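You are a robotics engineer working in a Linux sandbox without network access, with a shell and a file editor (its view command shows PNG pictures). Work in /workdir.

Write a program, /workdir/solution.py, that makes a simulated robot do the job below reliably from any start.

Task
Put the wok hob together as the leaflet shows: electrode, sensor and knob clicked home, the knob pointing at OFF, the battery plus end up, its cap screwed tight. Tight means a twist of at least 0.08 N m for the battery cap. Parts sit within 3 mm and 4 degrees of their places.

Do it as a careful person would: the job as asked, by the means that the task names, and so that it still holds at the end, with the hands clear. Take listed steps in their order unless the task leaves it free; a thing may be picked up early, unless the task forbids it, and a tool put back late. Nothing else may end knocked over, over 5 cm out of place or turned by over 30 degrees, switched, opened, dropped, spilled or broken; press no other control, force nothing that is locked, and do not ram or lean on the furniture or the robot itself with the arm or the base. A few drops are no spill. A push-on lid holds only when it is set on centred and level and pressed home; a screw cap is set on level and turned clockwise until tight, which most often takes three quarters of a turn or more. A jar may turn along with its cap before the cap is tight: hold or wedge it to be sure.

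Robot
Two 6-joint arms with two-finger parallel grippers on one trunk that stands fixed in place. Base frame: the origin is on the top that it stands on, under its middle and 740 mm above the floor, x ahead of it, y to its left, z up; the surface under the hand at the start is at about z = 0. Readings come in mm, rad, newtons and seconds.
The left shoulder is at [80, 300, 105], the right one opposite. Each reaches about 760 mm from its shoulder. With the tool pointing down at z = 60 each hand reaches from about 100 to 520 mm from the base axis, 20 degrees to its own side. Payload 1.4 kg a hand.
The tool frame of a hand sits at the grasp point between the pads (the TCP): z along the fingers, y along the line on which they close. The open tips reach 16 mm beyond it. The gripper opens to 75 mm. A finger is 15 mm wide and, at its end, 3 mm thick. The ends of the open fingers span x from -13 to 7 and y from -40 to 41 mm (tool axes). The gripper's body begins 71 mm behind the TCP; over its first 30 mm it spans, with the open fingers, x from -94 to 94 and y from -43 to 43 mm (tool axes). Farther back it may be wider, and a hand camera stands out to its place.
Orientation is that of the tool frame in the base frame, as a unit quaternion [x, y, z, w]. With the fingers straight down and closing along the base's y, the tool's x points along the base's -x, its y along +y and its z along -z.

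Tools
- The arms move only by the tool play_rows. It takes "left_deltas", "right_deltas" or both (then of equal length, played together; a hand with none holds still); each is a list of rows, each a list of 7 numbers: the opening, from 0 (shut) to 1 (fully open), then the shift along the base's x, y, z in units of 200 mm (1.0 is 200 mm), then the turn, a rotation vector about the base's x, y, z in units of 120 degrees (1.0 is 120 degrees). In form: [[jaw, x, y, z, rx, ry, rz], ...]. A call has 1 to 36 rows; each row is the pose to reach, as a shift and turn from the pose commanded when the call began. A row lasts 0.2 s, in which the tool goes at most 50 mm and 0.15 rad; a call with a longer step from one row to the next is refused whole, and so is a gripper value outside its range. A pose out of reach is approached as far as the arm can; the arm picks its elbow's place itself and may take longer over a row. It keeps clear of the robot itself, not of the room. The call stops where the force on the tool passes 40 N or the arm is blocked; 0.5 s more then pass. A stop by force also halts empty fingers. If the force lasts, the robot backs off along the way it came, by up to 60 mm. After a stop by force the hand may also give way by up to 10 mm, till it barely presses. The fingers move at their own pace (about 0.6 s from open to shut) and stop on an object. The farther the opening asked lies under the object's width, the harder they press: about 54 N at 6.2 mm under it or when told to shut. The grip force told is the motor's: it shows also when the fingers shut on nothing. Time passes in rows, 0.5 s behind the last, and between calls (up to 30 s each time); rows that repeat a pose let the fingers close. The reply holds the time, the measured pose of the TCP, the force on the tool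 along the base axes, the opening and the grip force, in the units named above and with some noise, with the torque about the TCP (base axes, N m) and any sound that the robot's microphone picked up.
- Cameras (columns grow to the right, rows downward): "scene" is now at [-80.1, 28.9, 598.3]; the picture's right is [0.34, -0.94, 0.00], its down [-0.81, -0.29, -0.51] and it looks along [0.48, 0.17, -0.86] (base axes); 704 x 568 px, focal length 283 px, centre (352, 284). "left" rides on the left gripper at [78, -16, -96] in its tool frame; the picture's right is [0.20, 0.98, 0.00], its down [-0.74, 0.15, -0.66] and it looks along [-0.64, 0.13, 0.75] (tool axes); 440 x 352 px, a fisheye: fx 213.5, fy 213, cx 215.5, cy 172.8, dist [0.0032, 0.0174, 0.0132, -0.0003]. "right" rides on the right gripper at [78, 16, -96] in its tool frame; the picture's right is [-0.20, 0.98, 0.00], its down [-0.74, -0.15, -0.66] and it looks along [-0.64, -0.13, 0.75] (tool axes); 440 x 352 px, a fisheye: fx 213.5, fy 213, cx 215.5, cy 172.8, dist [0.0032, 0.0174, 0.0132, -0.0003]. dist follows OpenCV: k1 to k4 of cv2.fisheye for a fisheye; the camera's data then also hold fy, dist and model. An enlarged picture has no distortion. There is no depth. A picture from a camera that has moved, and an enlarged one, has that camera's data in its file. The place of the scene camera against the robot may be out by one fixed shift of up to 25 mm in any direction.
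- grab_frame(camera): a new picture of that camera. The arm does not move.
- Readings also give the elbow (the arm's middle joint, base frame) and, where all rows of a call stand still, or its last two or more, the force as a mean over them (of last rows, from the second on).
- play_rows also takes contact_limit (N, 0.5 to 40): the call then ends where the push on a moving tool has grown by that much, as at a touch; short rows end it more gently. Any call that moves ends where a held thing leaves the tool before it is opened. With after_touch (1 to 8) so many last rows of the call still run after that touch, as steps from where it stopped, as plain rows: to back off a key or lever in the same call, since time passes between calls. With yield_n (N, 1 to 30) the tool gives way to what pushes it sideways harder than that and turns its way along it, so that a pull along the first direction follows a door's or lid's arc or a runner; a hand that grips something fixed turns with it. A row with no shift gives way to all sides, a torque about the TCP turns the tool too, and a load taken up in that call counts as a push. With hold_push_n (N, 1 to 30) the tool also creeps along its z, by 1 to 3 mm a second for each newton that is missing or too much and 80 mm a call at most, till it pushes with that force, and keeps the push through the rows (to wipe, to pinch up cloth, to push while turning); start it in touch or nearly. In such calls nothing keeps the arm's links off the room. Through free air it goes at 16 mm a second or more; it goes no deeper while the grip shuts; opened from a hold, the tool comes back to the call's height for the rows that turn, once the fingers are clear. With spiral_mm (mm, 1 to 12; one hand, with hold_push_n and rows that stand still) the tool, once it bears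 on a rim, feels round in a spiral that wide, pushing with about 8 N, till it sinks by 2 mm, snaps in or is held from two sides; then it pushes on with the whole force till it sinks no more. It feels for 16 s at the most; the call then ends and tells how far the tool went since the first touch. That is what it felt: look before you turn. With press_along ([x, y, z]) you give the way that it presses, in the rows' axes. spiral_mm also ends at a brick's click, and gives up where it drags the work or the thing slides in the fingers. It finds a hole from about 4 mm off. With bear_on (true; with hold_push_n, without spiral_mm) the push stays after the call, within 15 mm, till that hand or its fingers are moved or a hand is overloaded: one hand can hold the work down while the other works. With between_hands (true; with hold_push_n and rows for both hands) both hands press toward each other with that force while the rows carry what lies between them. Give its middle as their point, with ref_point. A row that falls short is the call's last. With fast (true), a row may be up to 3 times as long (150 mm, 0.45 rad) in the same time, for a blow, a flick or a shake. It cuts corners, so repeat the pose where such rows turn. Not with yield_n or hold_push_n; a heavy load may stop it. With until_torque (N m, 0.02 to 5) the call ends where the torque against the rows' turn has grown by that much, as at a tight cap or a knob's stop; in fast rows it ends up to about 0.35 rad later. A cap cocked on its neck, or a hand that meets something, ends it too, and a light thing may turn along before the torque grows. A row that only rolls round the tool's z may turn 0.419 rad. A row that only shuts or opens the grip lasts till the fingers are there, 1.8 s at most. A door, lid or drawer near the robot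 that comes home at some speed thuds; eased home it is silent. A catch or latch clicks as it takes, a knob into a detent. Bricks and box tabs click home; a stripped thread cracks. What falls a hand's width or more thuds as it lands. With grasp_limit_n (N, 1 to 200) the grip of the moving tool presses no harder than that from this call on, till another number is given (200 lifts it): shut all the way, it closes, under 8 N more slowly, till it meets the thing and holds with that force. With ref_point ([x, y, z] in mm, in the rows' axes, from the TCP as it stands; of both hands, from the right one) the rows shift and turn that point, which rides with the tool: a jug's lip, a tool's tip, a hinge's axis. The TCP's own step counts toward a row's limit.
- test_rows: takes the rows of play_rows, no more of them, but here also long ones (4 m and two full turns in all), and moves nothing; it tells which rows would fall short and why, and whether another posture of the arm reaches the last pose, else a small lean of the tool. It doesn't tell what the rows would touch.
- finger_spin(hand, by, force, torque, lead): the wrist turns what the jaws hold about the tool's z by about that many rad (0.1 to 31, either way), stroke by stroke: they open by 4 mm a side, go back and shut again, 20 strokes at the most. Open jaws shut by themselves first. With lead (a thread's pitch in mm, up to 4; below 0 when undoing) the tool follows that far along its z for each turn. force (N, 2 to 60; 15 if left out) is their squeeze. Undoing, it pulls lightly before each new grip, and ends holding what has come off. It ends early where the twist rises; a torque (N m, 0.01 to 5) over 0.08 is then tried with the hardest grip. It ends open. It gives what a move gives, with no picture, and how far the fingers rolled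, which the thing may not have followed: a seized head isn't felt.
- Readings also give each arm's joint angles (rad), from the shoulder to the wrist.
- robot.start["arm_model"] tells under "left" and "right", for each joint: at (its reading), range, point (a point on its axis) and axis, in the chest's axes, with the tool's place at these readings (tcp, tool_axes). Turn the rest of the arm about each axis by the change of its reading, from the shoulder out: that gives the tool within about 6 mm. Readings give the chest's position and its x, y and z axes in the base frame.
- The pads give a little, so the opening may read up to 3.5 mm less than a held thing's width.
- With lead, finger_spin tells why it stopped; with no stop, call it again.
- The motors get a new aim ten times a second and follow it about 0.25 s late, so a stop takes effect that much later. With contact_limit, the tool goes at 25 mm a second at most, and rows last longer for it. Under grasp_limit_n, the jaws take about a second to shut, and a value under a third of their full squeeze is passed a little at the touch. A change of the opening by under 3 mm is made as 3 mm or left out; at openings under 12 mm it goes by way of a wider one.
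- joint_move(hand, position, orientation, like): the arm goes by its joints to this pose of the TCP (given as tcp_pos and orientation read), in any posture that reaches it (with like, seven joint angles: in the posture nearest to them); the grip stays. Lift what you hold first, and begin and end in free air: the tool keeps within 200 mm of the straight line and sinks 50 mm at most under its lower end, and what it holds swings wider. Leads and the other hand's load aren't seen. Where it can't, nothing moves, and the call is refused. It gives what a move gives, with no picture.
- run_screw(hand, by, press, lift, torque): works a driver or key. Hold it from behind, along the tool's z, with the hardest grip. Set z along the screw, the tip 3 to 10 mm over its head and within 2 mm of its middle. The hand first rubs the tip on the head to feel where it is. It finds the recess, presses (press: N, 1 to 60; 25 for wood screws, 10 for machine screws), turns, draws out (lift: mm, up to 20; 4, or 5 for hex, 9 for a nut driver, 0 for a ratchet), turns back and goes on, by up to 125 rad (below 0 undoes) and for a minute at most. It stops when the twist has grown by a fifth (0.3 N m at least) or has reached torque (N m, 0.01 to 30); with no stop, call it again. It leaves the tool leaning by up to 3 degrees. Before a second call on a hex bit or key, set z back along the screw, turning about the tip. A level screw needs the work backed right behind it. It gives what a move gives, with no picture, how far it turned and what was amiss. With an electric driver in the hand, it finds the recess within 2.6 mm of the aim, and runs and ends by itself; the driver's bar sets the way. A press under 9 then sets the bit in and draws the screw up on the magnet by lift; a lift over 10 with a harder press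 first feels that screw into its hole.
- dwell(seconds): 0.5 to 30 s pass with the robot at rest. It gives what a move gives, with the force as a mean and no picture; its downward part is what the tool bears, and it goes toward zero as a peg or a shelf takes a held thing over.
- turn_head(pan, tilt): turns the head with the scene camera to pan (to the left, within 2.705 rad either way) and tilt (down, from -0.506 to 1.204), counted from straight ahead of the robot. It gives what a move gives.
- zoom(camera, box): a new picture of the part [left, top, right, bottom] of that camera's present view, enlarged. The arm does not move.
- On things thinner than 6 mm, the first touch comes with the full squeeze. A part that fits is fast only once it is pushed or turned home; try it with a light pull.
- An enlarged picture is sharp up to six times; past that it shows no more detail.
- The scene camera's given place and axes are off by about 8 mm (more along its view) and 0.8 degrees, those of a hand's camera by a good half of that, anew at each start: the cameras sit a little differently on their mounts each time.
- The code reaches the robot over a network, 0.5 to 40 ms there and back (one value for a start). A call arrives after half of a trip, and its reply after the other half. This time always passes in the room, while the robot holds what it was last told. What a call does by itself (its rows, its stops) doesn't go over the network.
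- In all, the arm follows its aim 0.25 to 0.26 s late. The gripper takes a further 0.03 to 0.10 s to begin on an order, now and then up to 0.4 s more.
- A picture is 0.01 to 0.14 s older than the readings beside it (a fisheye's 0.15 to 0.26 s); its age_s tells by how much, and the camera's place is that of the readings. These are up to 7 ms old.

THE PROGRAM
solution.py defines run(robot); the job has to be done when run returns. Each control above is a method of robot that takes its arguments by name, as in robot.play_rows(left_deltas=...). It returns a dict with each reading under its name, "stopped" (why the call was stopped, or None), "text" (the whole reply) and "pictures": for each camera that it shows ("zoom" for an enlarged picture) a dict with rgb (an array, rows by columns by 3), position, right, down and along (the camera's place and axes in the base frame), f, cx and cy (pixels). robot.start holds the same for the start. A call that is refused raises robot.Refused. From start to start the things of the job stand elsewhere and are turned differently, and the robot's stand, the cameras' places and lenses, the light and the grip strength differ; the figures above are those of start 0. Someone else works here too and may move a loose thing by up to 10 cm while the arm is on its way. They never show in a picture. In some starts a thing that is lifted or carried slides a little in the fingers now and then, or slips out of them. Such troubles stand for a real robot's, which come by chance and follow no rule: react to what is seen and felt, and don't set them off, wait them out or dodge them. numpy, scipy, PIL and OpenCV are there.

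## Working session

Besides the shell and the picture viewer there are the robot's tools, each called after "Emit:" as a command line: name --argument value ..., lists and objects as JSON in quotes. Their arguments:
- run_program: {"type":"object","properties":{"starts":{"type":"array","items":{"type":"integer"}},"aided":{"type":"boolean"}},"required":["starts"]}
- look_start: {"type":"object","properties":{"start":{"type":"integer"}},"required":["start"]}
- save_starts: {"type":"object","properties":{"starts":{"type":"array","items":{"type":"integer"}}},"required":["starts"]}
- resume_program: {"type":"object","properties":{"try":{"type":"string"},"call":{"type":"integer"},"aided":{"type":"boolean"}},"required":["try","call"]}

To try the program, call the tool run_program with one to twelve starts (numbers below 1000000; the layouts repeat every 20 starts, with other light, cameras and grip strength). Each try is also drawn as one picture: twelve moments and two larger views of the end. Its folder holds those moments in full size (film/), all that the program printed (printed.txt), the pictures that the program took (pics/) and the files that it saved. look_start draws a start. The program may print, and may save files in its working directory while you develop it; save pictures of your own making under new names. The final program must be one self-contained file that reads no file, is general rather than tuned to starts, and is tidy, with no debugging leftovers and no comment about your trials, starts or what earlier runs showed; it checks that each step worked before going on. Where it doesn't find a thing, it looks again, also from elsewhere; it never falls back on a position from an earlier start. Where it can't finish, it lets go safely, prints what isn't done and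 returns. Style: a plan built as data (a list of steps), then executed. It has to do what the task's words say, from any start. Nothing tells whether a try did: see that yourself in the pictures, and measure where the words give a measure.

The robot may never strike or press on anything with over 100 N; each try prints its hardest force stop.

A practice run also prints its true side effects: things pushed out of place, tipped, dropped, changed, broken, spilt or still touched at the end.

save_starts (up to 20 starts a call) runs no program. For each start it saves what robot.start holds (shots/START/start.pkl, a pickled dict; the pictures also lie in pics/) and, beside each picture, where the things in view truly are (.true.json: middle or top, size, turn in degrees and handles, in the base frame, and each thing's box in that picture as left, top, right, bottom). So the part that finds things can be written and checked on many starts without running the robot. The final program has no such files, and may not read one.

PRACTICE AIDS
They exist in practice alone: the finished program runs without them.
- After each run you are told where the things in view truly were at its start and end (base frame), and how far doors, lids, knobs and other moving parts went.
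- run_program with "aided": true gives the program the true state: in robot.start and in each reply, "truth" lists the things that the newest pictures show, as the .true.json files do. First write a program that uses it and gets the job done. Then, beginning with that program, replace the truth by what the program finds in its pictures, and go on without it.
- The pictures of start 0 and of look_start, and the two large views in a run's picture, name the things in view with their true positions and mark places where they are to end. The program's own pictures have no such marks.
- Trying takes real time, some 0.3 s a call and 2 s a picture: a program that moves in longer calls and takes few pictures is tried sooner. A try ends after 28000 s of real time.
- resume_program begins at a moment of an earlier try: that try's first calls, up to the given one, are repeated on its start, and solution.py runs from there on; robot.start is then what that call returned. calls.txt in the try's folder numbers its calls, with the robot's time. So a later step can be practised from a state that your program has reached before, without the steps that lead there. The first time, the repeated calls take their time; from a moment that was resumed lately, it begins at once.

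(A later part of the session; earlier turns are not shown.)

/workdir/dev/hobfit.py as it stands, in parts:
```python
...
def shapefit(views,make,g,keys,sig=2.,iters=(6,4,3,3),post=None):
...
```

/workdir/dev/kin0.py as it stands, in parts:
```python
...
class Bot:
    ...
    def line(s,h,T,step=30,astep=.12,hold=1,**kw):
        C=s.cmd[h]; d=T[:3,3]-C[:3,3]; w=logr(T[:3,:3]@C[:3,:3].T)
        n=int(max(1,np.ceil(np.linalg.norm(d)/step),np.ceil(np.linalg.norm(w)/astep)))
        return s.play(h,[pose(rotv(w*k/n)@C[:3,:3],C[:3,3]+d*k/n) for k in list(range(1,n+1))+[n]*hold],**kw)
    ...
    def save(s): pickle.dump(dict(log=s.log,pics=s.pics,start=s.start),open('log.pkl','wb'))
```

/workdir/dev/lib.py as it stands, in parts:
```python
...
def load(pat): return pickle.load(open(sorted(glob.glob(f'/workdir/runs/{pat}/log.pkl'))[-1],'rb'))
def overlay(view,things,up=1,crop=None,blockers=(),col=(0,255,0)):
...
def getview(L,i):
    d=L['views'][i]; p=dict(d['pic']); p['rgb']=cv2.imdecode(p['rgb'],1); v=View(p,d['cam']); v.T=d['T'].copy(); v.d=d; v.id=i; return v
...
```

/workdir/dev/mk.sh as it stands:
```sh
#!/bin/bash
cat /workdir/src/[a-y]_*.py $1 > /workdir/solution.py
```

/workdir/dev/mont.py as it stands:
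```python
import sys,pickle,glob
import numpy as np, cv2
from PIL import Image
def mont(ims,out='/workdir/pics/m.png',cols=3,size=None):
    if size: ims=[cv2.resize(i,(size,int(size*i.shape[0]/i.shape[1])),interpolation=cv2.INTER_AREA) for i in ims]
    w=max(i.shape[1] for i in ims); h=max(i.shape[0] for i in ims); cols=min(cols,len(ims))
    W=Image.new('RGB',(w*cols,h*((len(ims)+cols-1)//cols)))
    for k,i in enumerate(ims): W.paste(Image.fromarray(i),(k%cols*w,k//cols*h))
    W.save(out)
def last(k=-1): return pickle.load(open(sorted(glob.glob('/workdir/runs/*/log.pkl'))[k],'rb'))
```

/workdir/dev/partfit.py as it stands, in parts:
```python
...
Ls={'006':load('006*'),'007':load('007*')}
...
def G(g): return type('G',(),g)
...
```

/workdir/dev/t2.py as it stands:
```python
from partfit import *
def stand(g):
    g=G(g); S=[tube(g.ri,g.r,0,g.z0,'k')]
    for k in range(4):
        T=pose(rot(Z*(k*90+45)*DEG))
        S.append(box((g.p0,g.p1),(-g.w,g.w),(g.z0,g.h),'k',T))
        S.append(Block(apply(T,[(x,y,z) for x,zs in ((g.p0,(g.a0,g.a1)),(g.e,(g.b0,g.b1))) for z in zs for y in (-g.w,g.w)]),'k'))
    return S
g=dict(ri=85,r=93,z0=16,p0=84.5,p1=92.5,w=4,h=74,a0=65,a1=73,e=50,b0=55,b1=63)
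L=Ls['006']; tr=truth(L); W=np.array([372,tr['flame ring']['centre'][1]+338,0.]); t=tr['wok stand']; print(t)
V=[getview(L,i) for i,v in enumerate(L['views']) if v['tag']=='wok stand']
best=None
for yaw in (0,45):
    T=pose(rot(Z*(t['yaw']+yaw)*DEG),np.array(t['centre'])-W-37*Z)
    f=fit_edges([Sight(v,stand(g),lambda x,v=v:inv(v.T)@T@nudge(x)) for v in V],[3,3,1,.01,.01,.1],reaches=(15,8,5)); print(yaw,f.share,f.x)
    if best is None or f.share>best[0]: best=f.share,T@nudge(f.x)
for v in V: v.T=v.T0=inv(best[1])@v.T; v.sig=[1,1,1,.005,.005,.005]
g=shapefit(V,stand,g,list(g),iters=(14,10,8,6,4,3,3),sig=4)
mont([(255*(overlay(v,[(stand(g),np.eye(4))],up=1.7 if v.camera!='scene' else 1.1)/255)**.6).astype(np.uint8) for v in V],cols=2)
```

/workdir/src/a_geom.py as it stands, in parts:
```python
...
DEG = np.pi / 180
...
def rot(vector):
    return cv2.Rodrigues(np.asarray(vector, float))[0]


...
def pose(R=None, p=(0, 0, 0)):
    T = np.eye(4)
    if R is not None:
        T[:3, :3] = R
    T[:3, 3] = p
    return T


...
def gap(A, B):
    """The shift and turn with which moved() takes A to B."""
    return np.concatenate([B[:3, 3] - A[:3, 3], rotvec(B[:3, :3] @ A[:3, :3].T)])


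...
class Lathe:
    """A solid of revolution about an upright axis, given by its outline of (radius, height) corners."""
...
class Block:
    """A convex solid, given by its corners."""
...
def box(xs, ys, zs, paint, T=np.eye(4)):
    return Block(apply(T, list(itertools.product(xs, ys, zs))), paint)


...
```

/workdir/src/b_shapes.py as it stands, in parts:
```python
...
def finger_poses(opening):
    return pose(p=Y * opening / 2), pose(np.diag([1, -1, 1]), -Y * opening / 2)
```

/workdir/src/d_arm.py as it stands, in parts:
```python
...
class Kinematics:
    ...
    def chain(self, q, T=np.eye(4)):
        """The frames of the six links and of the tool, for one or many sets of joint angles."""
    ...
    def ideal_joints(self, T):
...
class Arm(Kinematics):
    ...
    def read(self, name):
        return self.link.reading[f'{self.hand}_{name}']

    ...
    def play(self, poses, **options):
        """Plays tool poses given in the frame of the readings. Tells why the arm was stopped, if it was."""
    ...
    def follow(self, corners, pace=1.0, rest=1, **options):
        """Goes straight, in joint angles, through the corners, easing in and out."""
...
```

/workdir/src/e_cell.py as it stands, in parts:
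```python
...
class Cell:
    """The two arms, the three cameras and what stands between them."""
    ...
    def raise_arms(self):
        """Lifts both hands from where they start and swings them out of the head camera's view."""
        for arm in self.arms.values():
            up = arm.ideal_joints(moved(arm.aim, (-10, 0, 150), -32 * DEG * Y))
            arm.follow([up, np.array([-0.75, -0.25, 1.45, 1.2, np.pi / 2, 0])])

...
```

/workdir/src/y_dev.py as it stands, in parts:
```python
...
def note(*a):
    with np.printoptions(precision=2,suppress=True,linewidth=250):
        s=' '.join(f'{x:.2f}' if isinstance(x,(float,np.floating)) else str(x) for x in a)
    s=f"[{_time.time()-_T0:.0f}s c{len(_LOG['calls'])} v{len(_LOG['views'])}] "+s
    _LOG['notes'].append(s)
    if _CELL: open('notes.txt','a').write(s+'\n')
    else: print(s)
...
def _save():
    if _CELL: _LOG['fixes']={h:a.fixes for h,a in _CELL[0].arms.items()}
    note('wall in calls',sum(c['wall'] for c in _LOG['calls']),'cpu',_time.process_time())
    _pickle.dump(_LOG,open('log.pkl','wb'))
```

View /workdir/pics/m.png

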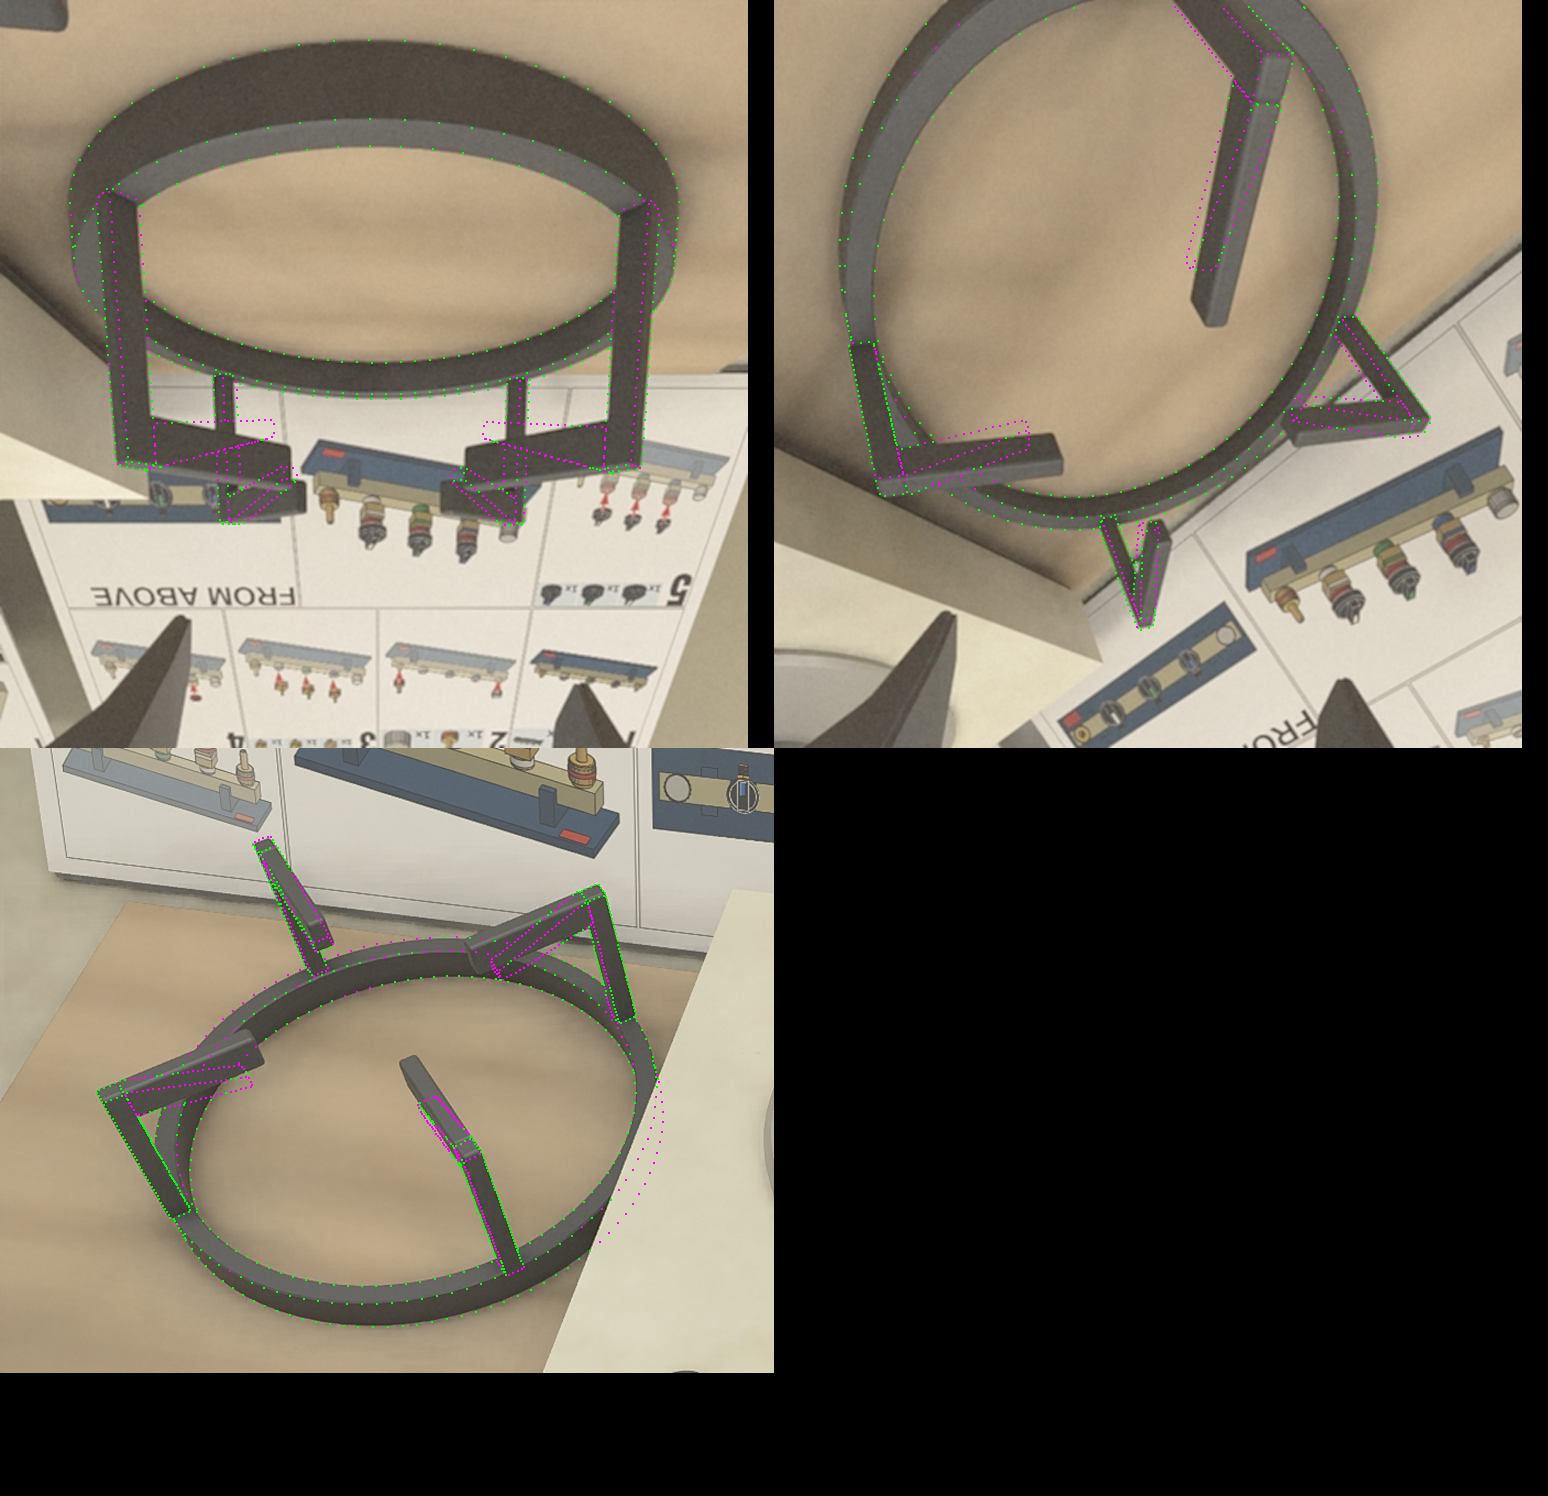

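```bash
cd /workdir/dev; sed -i 's/^g=dict(ri=85.*/g=dict(ri=85,r=93,z0=14,p0=85,p1=93,w=3,h=74,a0=62,a1=73.9,e=37,b0=62.1,b1=73.8)/' t2.py; python3 t2.py; cat > t3.py <<'E'
from partfit import *
def hob(g):
    g=G(g)
    def tb(i,o,z0,z1,ci,co,at,zf=None): return Lathe([(i,z0),(o,z0),(o,z1-co),(o-co,z1),(i+ci,z1),(i,z1-ci)],'m',at)
    return [box((-138,138),(-125,125),(26.2,72),'case'),
      Lathe([(0,72),(g.pr,72),(g.pr,g.pz1),(g.pr2,g.pz2),(0,g.pz2)],'m',(g.px,g.py)),
      tb(g.bi,g.br,g.pz2,g.bz,g.bci,g.bco,(g.px,g.py)),tb(g.ei,g.er,g.pz2,g.ez,g.eci,g.eco,(g.ex,g.ey)),tb(g.si,g.er,g.pz2,g.ez,g.eci,g.eco,(g.ex,-g.ey)),
      Lathe([(0,72),(g.kr,72),(g.kr,g.kz-g.kc),(g.kr-g.kc,g.kz),(0,g.kz)],'m',(g.kx,g.ky)),tb(g.ni,g.nr,72,g.nz,g.nci,g.nco,(g.nx,g.ny)),box((-g.wx,g.wx),(-400,400),(0,g.wz),'wood'),
      box((g.x0,g.x1),(g.y0,g.y1),(12,g.z1),'w'),*[Lathe([(0,g.z1),(r,g.z1+.01),(0,g.z1+.02)],'w',(g.hx,y)) for r,y in ((g.h1r,g.h1y),(g.h2r,g.h2y),(g.h3r,g.h3y))]]
g=dict(px=35.2,py=0,pr=84,pr2=80.1,pz1=74,pz2=78,br=23,bi=15.45,bz=92,bci=.6,bco=.6,ex=-10.8,ey=44,er=8,ei=3.8,ez=88,si=4.8,eci=.6,eco=.6,kx=-100,ky=-75,kr=4,kz=94,kc=1,nx=-100,ny=75,nr=10.65,ni=8,nz=83,nci=.6,nco=.6,wx=155,wz=11.7,x0=-140,x1=-110,y0=-385,y1=-235,z1=26,hx=-125,h1r=4,h1y=-255,h2r=5,h2y=-310,h3r=7.7,h3y=-365)
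L=Ls['006']; V=[getview(L,i) for i in range(80,99,2)]
V+=[getview(Ls['007'],i) for i in (48,49,50)]+[getview(Ls[k],i) for k in Ls for i in (0,2)]
for v in V: v.T0=v.T.copy(); v.sig=[.7,.7,.7,.003,.003,.003]
print([v.d['tag'] for v in V])
g=shapefit(V,hob,g,list(g),iters=(6,4,3,3,2,2),sig=1)
print(' '.join(f'{x:.1f}' for v in V for x in gap(v.T0,v.T)[:3]))
mont([cv2.resize((255*(overlay(v,[(hob(g),np.eye(4))],up=2)/255)**.6).astype(np.uint8),(520,520),interpolation=cv2.INTER_AREA) for v in V[:10]+V[11:13]],cols=3)
E
python3 t3.py
```

```text
{'name': 'wok stand', 'centre': [422.0, 364.0, 49.0], 'size': [186.0, 186.0, 74.0], 'yaw': -2.0, 'tilt': 0, 'foot_top_z': [12.0, 86.0]}
0 0.5864729913753972 [-0.19 -0.25  0.31  0.   -0.    0.01]
45 0.23813708260105448 [-0.05 -0.34  0.36  0.   -0.   -0.  ]
ri=84.88(0.11), r=92.86(0.11), z0=13.06(0.08), p0=86.30(0.11), p1=93.62(0.11), w=3.19(0.02), h=73.09(0.13), a0=61.21(0.14), a1=73.05(0.13), e=40.28(0.09), b0=61.25(0.14), b1=72.98(0.13)
[(-100, 75), (-100, 75), (-100, -75), (-100, -75), (-10.8, -44.05), (-10.8, -44.05), (-10.8, 44.05), (-10.8, 44.05), (35.3, 0), (35.3, 0), 'inner flame crown', 'spark electrode', 'flame sensor', '', '', '', '']
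px=35.24(0.07), py=0.04(0.04), pr=83.55(0.05), pr2=80.04(0.04), pz1=73.00(0.11), pz2=78.11(0.04), br=22.97(0.03), bi=15.37(0.03), bz=92.07(0.04), bci=0.60(0.02), bco=0.63(0.02), ex=-10.77(0.07), ey=44.05(0.04), er=8.03(0.02), ei=3.67(0.03), ez=88.07(0.04), si=4.72(0.03), eci=0.62(0.02), eco=0.62(0.02), kx=-99.91(0.09), ky=-74.98(0.05), kr=4.00(0.02), kz=94.09(0.06), kc=1.02(0.03), nx=-99.88(0.08), ny=75.21(0.07), nr=10.76(0.03), ni=7.72(0.03), nz=83.07(0.04), nci=0.63(0.03), nco=0.61(0.03), wx=154.73(0.06), wz=10.78(0.10), x0=-140.72(0.12), x1=-108.55(0.28), y0=-385.20(0.41), y1=-235.15(0.07), z1=25.95(0.14), hx=-125.02(0.09), h1r=4.26(0.05), h1y=-255.14(0.09), h2r=5.14(0.10), h2y=-310.22(0.18), h3r=8.16(0.04), h3y=-365.23(0.10)
0.3 -0.2 -0.5 0.3 0.1 -0.2 -0.3 0.1 -0.1 0.3 0.9 -0.0 -0.1 0.1 0.0 0.3 -0.1 -0.1 0.4 -0.9 -0.6 0.1 0.2 -0.0 0.2 -0.8 -0.4 0.0 0.2 0.1 0.2 -0.1 -0.1 0.1 -0.0 -0.2 0.2 -0.2 -0.1 0.5 -2.3 0.9 0.5 0.2 0.6 -0.0 0.9 0.8 0.3 0.4 0.6
```

View /workdir/pics/m.png

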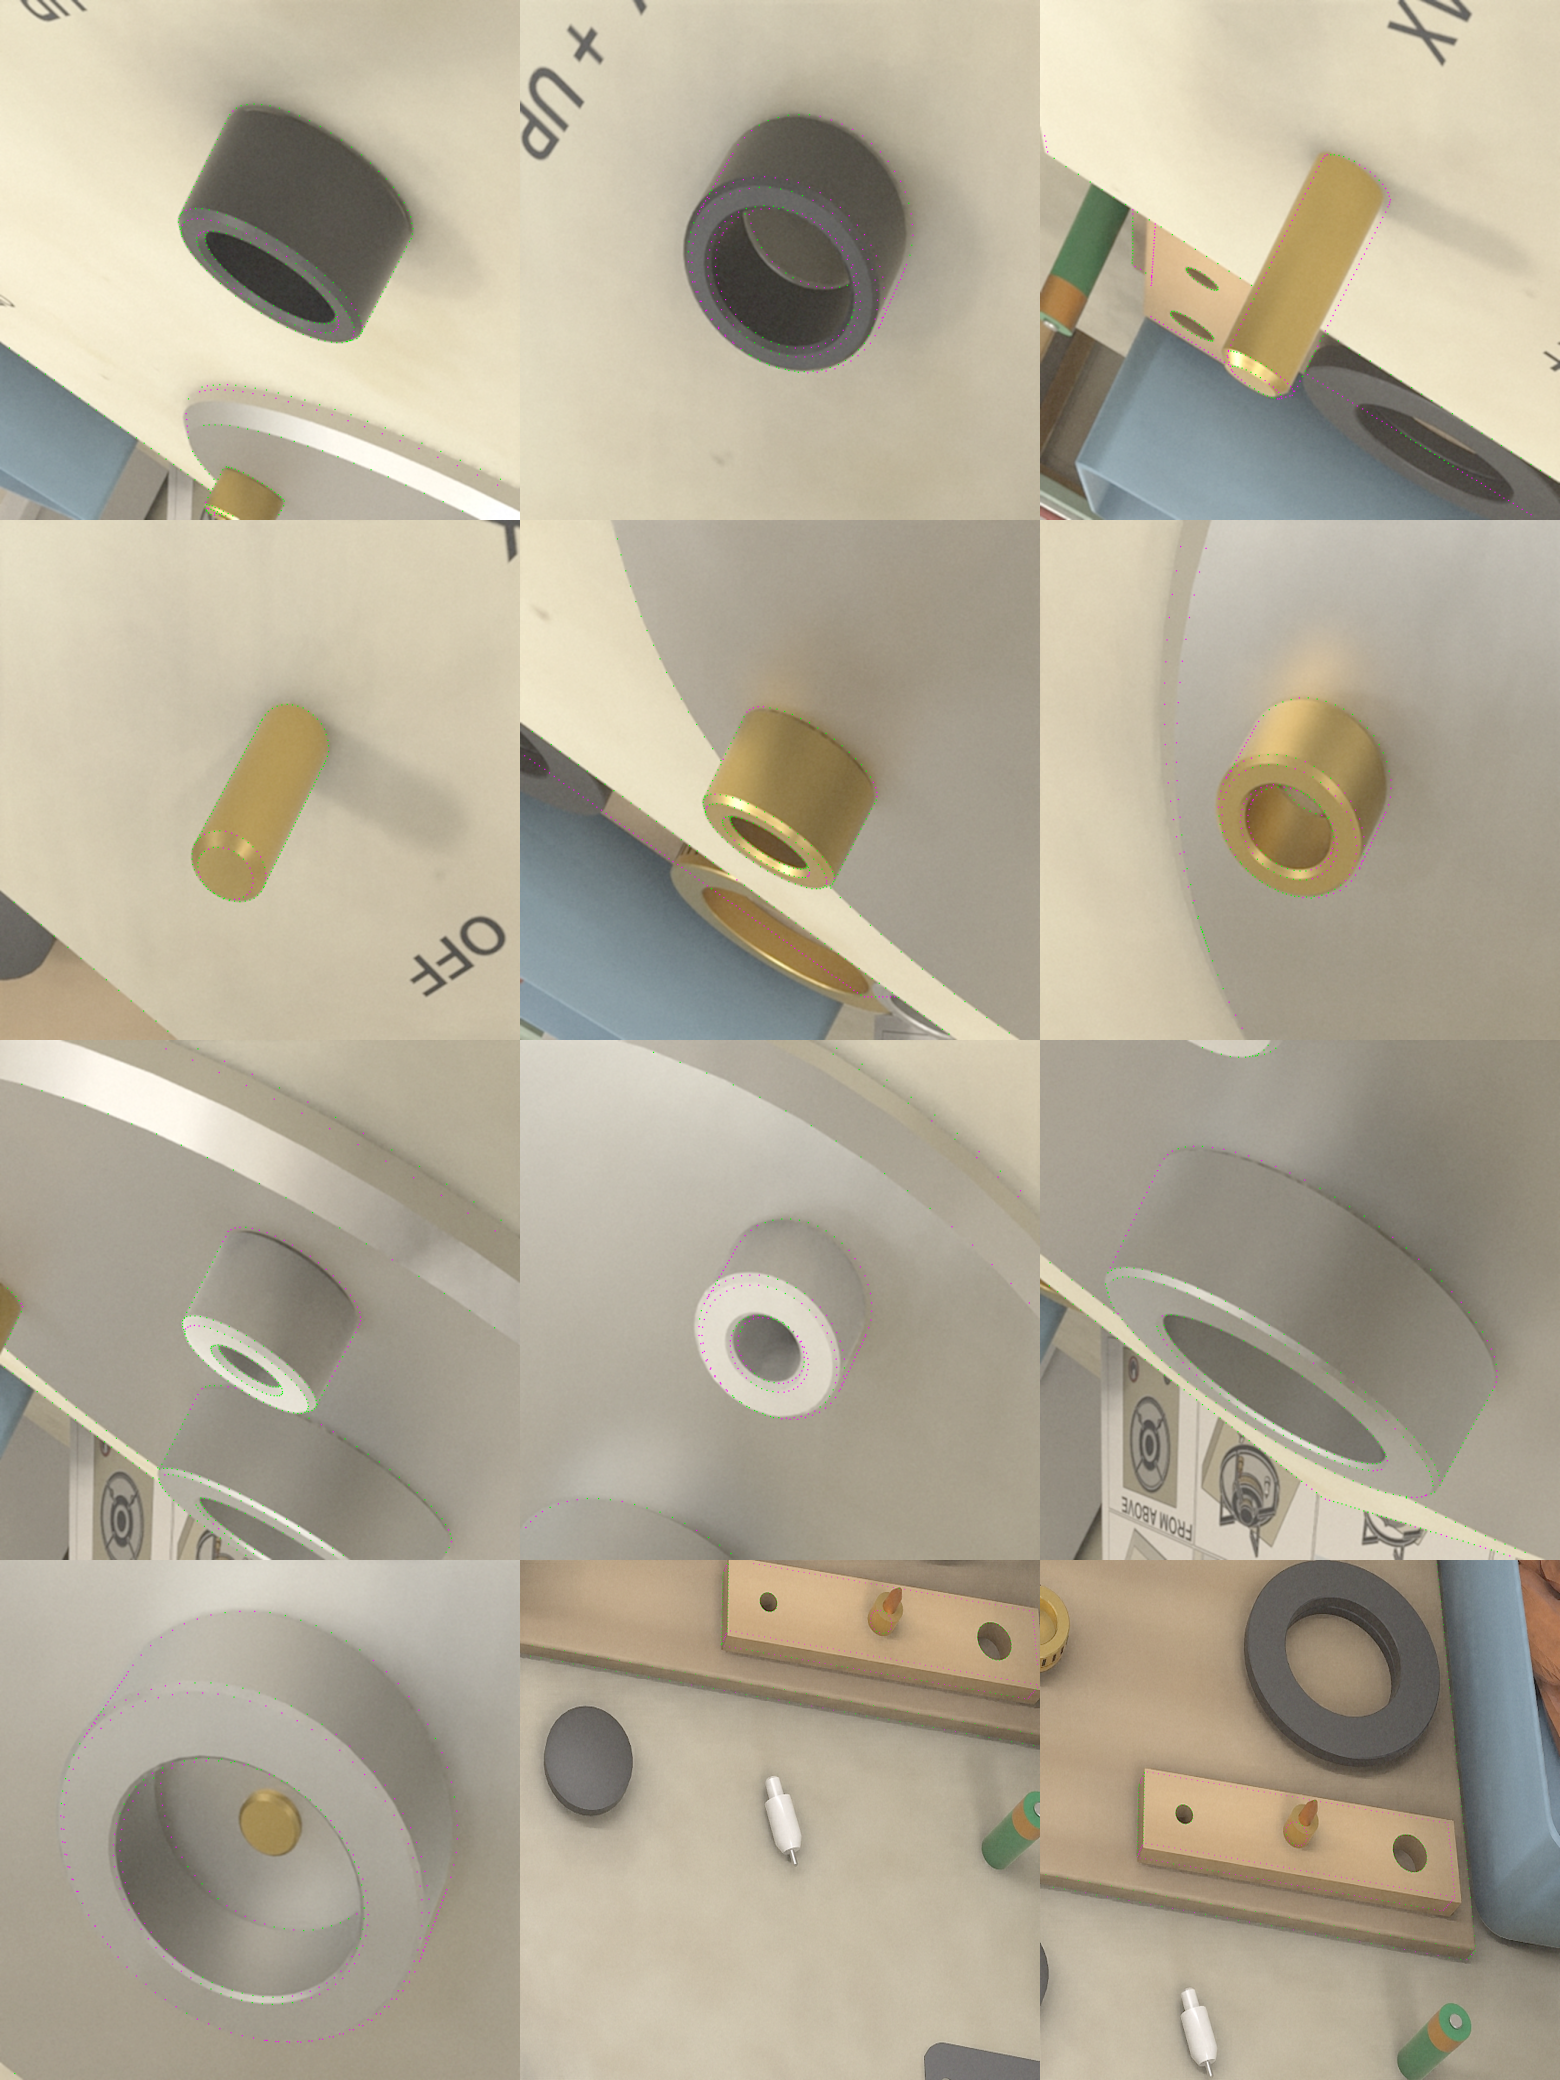

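```bash
cd /workdir/dev; cat > t4.py <<'E'
from partfit import *
sec=[(15.3,(-5.5,4),(0,1.8)),(13,(-9,5),(0,2.4)),(-4,(-24,5),(0,4.8)),(-15,(-34,5),(0.3,6.5)),(-28,(-47,5),(1,11.5)),(-53,(-90,5),(2.5,23)),(-68,(-92,5),(2.5,23))]
F=[Block([(x,y,z) for z,xs,ys in (a,b) for x in xs for y in ys],'k') for a,b in zip(sec,sec[1:])]
L=Ls['007']; ims=[]
for i in (52,54,56,57,59,60,61,63,64):
    v=getview(L,i); h='right' if i<61 else 'left'; a=v.d['arms'][h]; print(i,a['opening'])
    th=[(F,a['tool']@T) for T in finger_poses(a['opening'])]
    ims.append(cv2.resize((255*(overlay(v,th,up=2)/255)**.5).astype(np.uint8),(520,520*v.size[1]//v.size[0]),interpolation=cv2.INTER_AREA))
mont(ims)
E
python3 t4.py
```

```text
52 30.2
54 0.0
56 29.9
57 74.9
59 24.8
60 0.0
61 74.9
63 24.8
64 0.0
```

View /workdir/pics/m.png

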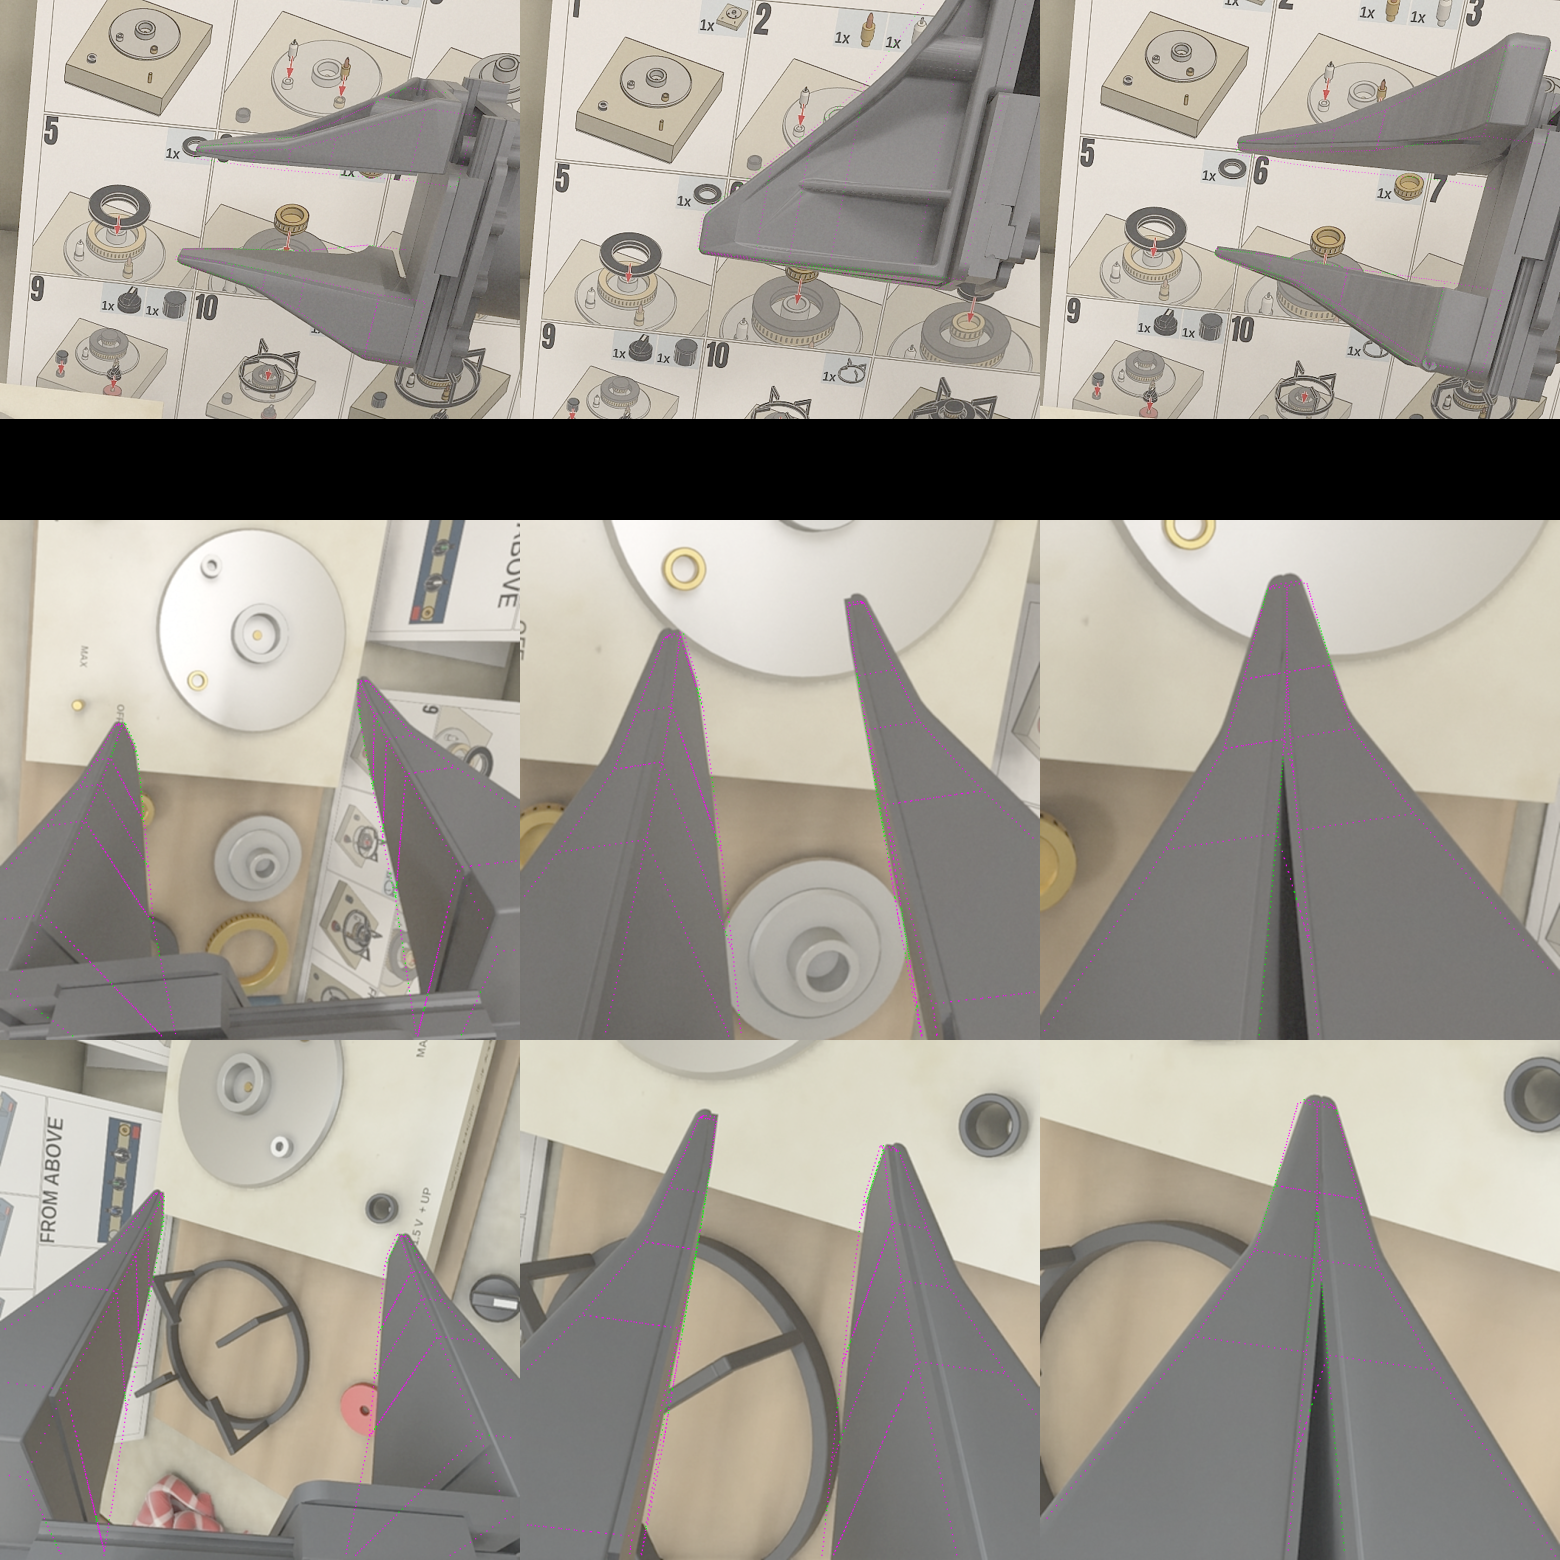

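```bash
cd /workdir/dev; cat > ../src/b_shapes.py <<'E'
# ---------------------------------------------------------------- the hob, its parts and the gripper
# The world frame is the hob's: on the table under the middle of the case, x toward its back, y to the left.

WORLD = np.eye(4)
BURNER, SPINDLE, WELL = (35.25, 0), (-100, -75), (-100, 75)
WHITE_SOCKET, BRASS_SOCKET = (-10.8, 44.05), (-10.8, -44.05)


def tube(inner, outer, low, high, paint, at=(0, 0), bevel=0.0):
    top = [(outer, high - bevel), (outer - bevel, high)] if bevel else [(outer, high)]
    top += [(inner + bevel, high), (inner, high - bevel)] if bevel and inner else [(inner, high)]
    return Lathe([(inner, low), (outer, low), *top], paint, at)


HOB = [box((-138, 138), (-125, 125), (26.2, 72), 'cream'),
       tube(0, 83.2, 72, 78, 'steel', BURNER, 3.2),
       tube(15.4, 23, 78, 92, 'steel', BURNER, 0.6),
       tube(3.7, 8, 78, 88, 'white', WHITE_SOCKET, 0.6),
       tube(4.7, 8, 78, 88, 'brass', BRASS_SOCKET, 0.6),
       tube(0, 4, 72, 94, 'brass', SPINDLE, 1),
       tube(7.7, 10.75, 72, 83, 'black', WELL, 0.6)]
BOARD = [box((-154.7, 155), (-400, 400), (0, 11.7), 'wood'), box((-143, -107), (-385, -235), (12, 26), 'wood')]
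KEEP_CLEAR = [box((225, 600), (-900, 900), (0, 290), None), box((340, 600), (-1200, 1200), (0, 900), None),
              box((-150, 170), (-640, -400), (0, 82), None), box((-110, 130), (-620, -415), (0, 120), None),
              box((-115, 170), (455, 640), (0, 45), None), box((-250, 400), (630, 1100), (0, 90), None)]

ELECTRODE = [Lathe([(0, 0), (2.5, 0), (3.5, 1), (3.5, 9), (6.2, 9), (6.2, 25), (4, 29), (0, 29)], 'white'),
             tube(0, 1.2, 29, 35, 'steel', bevel=0.7)]
SENSOR = [Lathe([(0, 0), (3.5, 0), (4.5, 1), (4.5, 9), (6.5, 9), (6.5, 22), (0, 22)], 'brass'),
          Lathe([(0, 22), (3, 22), (3, 31), (1, 37), (0, 37)], 'copper')]
BURNER_HEAD = [Lathe([(0, 0), (13.5, 0), (15, 1.5), (15, 14), (48, 14), (48, 19), (34.3, 19), (34.3, 21.2), (32.2, 23.5),
                      (0, 23.5)], 'steel'), tube(10.4, 16, 23.5, 40, 'steel', bevel=0.6)]
FLAME_RING = [tube(35, 48, 0, 14, 'brass', bevel=0.6)]
RING_COVER = [Lathe([(30, 0), (33.5, 0), (34.4, 0.9), (34.4, 6.6), (50, 6.6), (50, 13.8), (49.4, 14.4), (30.6, 14.4),
                     (30, 13.8)], 'black')]
CROWN = [Lathe([(0, 0), (8.5, 0), (10, 1.5), (10, 10), (19, 10), (19, 21.4), (18.4, 22), (13, 22), (12.4, 21.4),
                (12.4, 13.7), (0, 13.7)], 'brass')]
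CROWN_COVER = [Lathe([(0, 0), (10.5, 0), (12, 1.5), (12, 7), (21, 7), (21, 14), (0, 16)], 'black')]
COLLAR = [tube(4.4, 23.7, 0, 8.9, 'red', bevel=0.6)]
BATTERY = [tube(0, 7, 0, 37, 'green'), tube(6.9, 7, 37, 49.3, 'copper'), tube(0, 6.9, 37, 49.3, 'green'),
           tube(0, 2.7, 49.3, 50.5, 'steel')]
KNOB = [tube(0, 19, 0, 15, 'black', bevel=3.1), box((-16.5, 16.5), (-5, 5), (15, 26.2), 'black'),
        box((1, 15), (-3, 3), (26.2, 26.6), 'white')]
CAP = [Lathe([(11.2, 0), (15, 0), (15, 23.7), (14.1, 24.8), (0, 24.8), (0, 22), (11.2, 22)], 'black')]
WOK_STAND = [tube(85, 93, 0, 13.5, 'black')] + [
    box(radii, (-3.15, 3.15), heights, 'black', pose(rot(Z * angle * DEG)))
    for angle in (45, 135, 225, 315) for radii, heights in (((86, 93.4), (13.5, 61.8)), ((40.2, 93.4), (61.8, 73.7)))]

# A finger's cross-sections along the tool's z: z, span in x, span in y from the pad outward.
FINGER_SECTIONS = ((15.7, (-6.5, 5), (0, 2)), (-15, (-34, 5), (0, 6.5)), (-30, (-50, 5), (1, 13)),
                   (-53, (-90, 5), (3, 23.5)), (-68, (-92, 5), (3, 23.5)))
FINGER = [Block([(x, y, z) for z, xs, ys in pair for x in xs for y in ys], 'black')
          for pair in zip(FINGER_SECTIONS, FINGER_SECTIONS[1:])]
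PALM = [box((-94, 7), (-48, 48), (-97, -66), 'black'), tube(0, 31, -195, -97, 'black', (-44, 0))]
CAMERA_CASE = box((-14, 14), (-14, 14), (-29, -1), 'black')
FULL_OPENING = 75.0


def finger_poses(opening):
    return pose(p=Y * opening / 2), pose(np.diag([1, -1, 1]), -Y * opening / 2)


E
sed -i '/^WORLD = np.eye(4)$/d' ../src/e_cell.py
cat > e6.py <<'E'
def run(robot):
    c=Cell(robot)
    try:
        c.raise_arms(); a=c.arms['right']
        q0=a.ideal_joints(pose(rot(Z*40*DEG)@rot(Y*150*DEG),(330,-60,190)))
        a.follow([q0],rest=3); out=[]
        step=np.array([1,1,1,2,2,2])*1e-3; q=q0.copy()
        for s,n,rows in ((1,14,1),(-1,24,1),(1,24,2),(0,3,5)):
            for k in range(n):
                q=q+s*step; a.play([a.chain(q)[6]]*rows); out.append(np.r_[q-q0,a.q-q0,a.read('force')])
        # decaying dither round a fixed goal
        for amp in (0,6,12,0,6,12,0,6,12):
            q=q0+np.random.randn(6)*.03; a.follow([q],rest=1); e0=a.q-q
            if amp: a.play([a.chain(q+step*amp*(-1)**k*(1-k/5))[6] for k in range(6) for _ in range(1)])
            note(amp,e0*1000,(a.q-q)*1000)
        np.save('h.npy',np.array(out))
    finally: _save()
E
./mk.sh e6.py
```

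```text
(no output)
```

Emit:
run_program --starts '[0,3]' --aided true

```text
start 0: the program ran to its end; ended at 84 s after 83 calls; force stops 0; side effects: none; picture: runs/008_start0/film.png
truly, at the start (base frame, mm): burner head middle [464.0, -75.0, 32.0], turned -90.0 degrees; flame ring middle [464.0, -208.0, 19.0], turned -90.0 degrees; ring cover middle [336.0, -208.0, 19.0], turned -90.0 degrees; inner flame crown middle [351.0, -120.0, 23.0], turned -73.0 degrees; inner flame cover middle [260.0, -74.0, 20.0], turned 169.0 degrees; wok stand middle [423.0, 445.0, 49.0], turned 96.0 degrees; knob collar middle [280.0, 437.0, 17.0], turned -179.0 degrees; hob battery middle [159.0, -229.0, 25.0], turned -93.0 degrees; spark electrode middle [153.0, -153.0, 6.0], turned 134.0 degrees; flame sensor middle [219.0, -179.0, 19.0], turned -96.0 degrees; hob knob middle [179.0, 308.0, 13.0], turned 77.0 degrees; battery cap middle [200.0, 431.0, 13.0], turned 116.0 degrees; orange t-shirt middle [368.0, -378.0, 36.0], its own corners (two of the hem, then the upper outer ends) [[372.0, -457.0, 5.0], [364.0, -385.0, 5.0], [466.0, -329.0, 5.0], [291.0, -433.0, 5.0]], the middle of its top edge [391.0, -294.0, 9.0], 21% lying open; washing basket middle [377.0, -381.0, 40.0], turned 0.0 degrees; wok hob case middle [372.0, 130.0, 53.0], turned -90.0 degrees; wok hob work board middle [372.0, 130.0, 13.0], turned -90.0 degrees
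truly, at the end (base frame, mm): burner head middle [464.0, -75.0, 32.0], turned -90.0 degrees; flame ring middle [464.0, -208.0, 19.0], turned -90.0 degrees; ring cover middle [336.0, -208.0, 19.0], turned -90.0 degrees; inner flame crown middle [351.0, -120.0, 23.0], turned -73.0 degrees; inner flame cover middle [260.0, -74.0, 20.0], turned 169.0 degrees; wok stand middle [423.0, 445.0, 49.0], turned 96.0 degrees; knob collar middle [280.0, 437.0, 17.0], turned -179.0 degrees; hob battery middle [159.0, -229.0, 25.0], turned -93.0 degrees; spark electrode middle [153.0, -153.0, 6.0], turned 134.0 degrees; flame sensor middle [219.0, -179.0, 19.0], turned -96.0 degrees; hob knob middle [179.0, 308.0, 13.0], turned 77.0 degrees; battery cap middle [200.0, 431.0, 13.0], turned 116.0 degrees; wok hob case middle [372.0, 130.0, 53.0], turned -90.0 degrees; wok hob work board middle [372.0, 130.0, 13.0], turned -90.0 degrees; wok hob leaflet middle [641.0, -105.0, 133.0], turned -90.0 degrees; checked tea towel middle [405.0, 670.0, 21.0], its own corners [[261.0, 670.0, 1.0], [417.0, 606.0, 1.0], [503.0, 734.0, 1.0], [368.0, 713.0, 4.0]], 22% lying open

start 3: the program ran to its end; ended at 88 s after 83 calls; force stops 0; side effects: none; picture: runs/008_start3/film.png
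truly, at the start (base frame, mm): burner head middle [464.0, -75.0, 32.0], turned -90.0 degrees; flame ring middle [464.0, -208.0, 19.0], turned -90.0 degrees; ring cover middle [336.0, -208.0, 19.0], turned -90.0 degrees; inner flame crown middle [338.0, -104.0, 23.0], turned 32.0 degrees; inner flame cover middle [255.0, -58.0, 20.0], turned 57.0 degrees; wok stand middle [422.0, 364.0, 49.0], turned -2.0 degrees; knob collar middle [265.0, 419.0, 17.0], turned 47.0 degrees; hob battery middle [207.0, -232.0, 25.0], turned -142.0 degrees; spark electrode middle [198.0, -96.0, 6.0], turned -170.0 degrees; flame sensor middle [153.0, -180.0, 7.0], turned 142.0 degrees; hob knob middle [285.0, 304.0, 25.0], turned 175.0 degrees; battery cap middle [250.0, 501.0, 25.0], turned -126.0 degrees; orange t-shirt middle [368.0, -378.0, 36.0], its own corners (two of the hem, then the upper outer ends) [[372.0, -457.0, 5.0], [364.0, -385.0, 5.0], [466.0, -329.0, 5.0], [291.0, -433.0, 5.0]], the middle of its top edge [391.0, -294.0, 9.0], 21% lying open; washing basket middle [377.0, -381.0, 40.0], turned 0.0 degrees; wok hob case middle [372.0, 130.0, 53.0], turned -90.0 degrees; wok hob work board middle [372.0, 130.0, 13.0], turned -90.0 degrees
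truly, at the end (base frame, mm): burner head middle [464.0, -75.0, 32.0], turned -90.0 degrees; flame ring middle [464.0, -208.0, 19.0], turned -90.0 degrees; ring cover middle [336.0, -208.0, 19.0], turned -90.0 degrees; inner flame crown middle [338.0, -104.0, 23.0], turned 32.0 degrees; inner flame cover middle [255.0, -58.0, 20.0], turned 57.0 degrees; wok stand middle [422.0, 364.0, 49.0], turned -2.0 degrees; knob collar middle [265.0, 419.0, 17.0], turned 47.0 degrees; hob battery middle [207.0, -232.0, 25.0], turned -142.0 degrees; spark electrode middle [198.0, -96.0, 6.0], turned -170.0 degrees; flame sensor middle [153.0, -180.0, 7.0], turned 142.0 degrees; hob knob middle [285.0, 304.0, 25.0], turned 175.0 degrees; battery cap middle [250.0, 501.0, 25.0], turned -126.0 degrees; wok hob case middle [372.0, 130.0, 53.0], turned -90.0 degrees; wok hob work board middle [372.0, 130.0, 13.0], turned -90.0 degrees; wok hob leaflet middle [649.0, -97.0, 133.0], turned -90.0 degrees; orange t-shirt middle [368.0, -378.0, 36.0], its own corners (two of the hem, then the upper outer ends) [[372.0, -457.0, 5.0], [364.0, -385.0, 5.0], [466.0, -329.0, 5.0], [291.0, -433.0, 5.0]], the middle of its top edge [391.0, -294.0, 9.0], 21% lying open
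```

```bash
cd /workdir/dev; cat ../runs/008_start0/notes.txt; python3 -c "import matplotlib" ; cat > t5.py <<'E'
from lib import *
ims=[]
for r in ('0','3'):
    h=np.load(f'../runs/008_start{r}/h.npy')
    for j in range(6):
        im=np.full((260,420,3),255,np.uint8); s=(6 if j<3 else 3.)*1000
        cv2.line(im,(0,130),(420,130),(200,200,200))
        for k in range(len(h)):
            cv2.circle(im,(10+6*k,int(130-h[k,j]*s)),1,(0,0,255),-1); cv2.circle(im,(10+6*k,int(130-h[k,6+j]*s)),2,(255,0,0),-1)
        ims.append(im)
mont(ims)
E
python3 t5.py
```

```text
[42s c69 v0] 0 [-2.99  4.03 10.38 -0.71  4.58  4.5 ] [-2.99  4.03 10.38 -0.71  4.58  4.5 ]
[44s c71 v0] 6 [ 3.65 -0.97 13.25 -3.08  4.82 -0.46] [ 3.58  0.31 -1.69  2.1   2.92 -0.55]
[46s c73 v0] 12 [-6.34 -7.48  5.66  7.72 -8.03 -5.98] [ 5.38  1.02 -0.49  3.03  5.62  4.48]
[47s c74 v0] 0 [11.09  1.37 -2.88  4.63 16.5  13.6 ] [11.09  1.37 -2.88  4.63 16.5  13.6 ]
[49s c76 v0] 6 [-5.02 -5.42 -8.25  0.09  0.12 -4.45] [ 4.35 -0.38 -1.92  1.12  8.65  2.52]
[51s c78 v0] 12 [  4.03   2.19 -10.4   17.07   6.33   2.6 ] [ 2.07 -0.11  1.69  1.7   4.41  0.7 ]
[51s c79 v0] 0 [ 3.09 -3.34  0.09  2.86  1.53  4.87] [ 3.09 -3.34  0.09  2.86  1.53  4.87]
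[53s c81 v0] 6 [ 5.78  5.26 -6.66 -2.33  4.51 -0.98] [ 2.65  2.55 -1.47 -0.36  4.24  0.96]
[55s c83 v0] 12 [-4.29 13.77 -7.42  9.65 -1.86 -1.48] [ 1.44  4.73  1.57 -3.37  2.78  4.29]
[55s c83 v0] wall in calls 54.61 cpu 0.63Traceback (most recent call last):
  File "<string>", line 1, in <module>
    import matplotlib
ModuleNotFoundError: No module named 'matplotlib'
```

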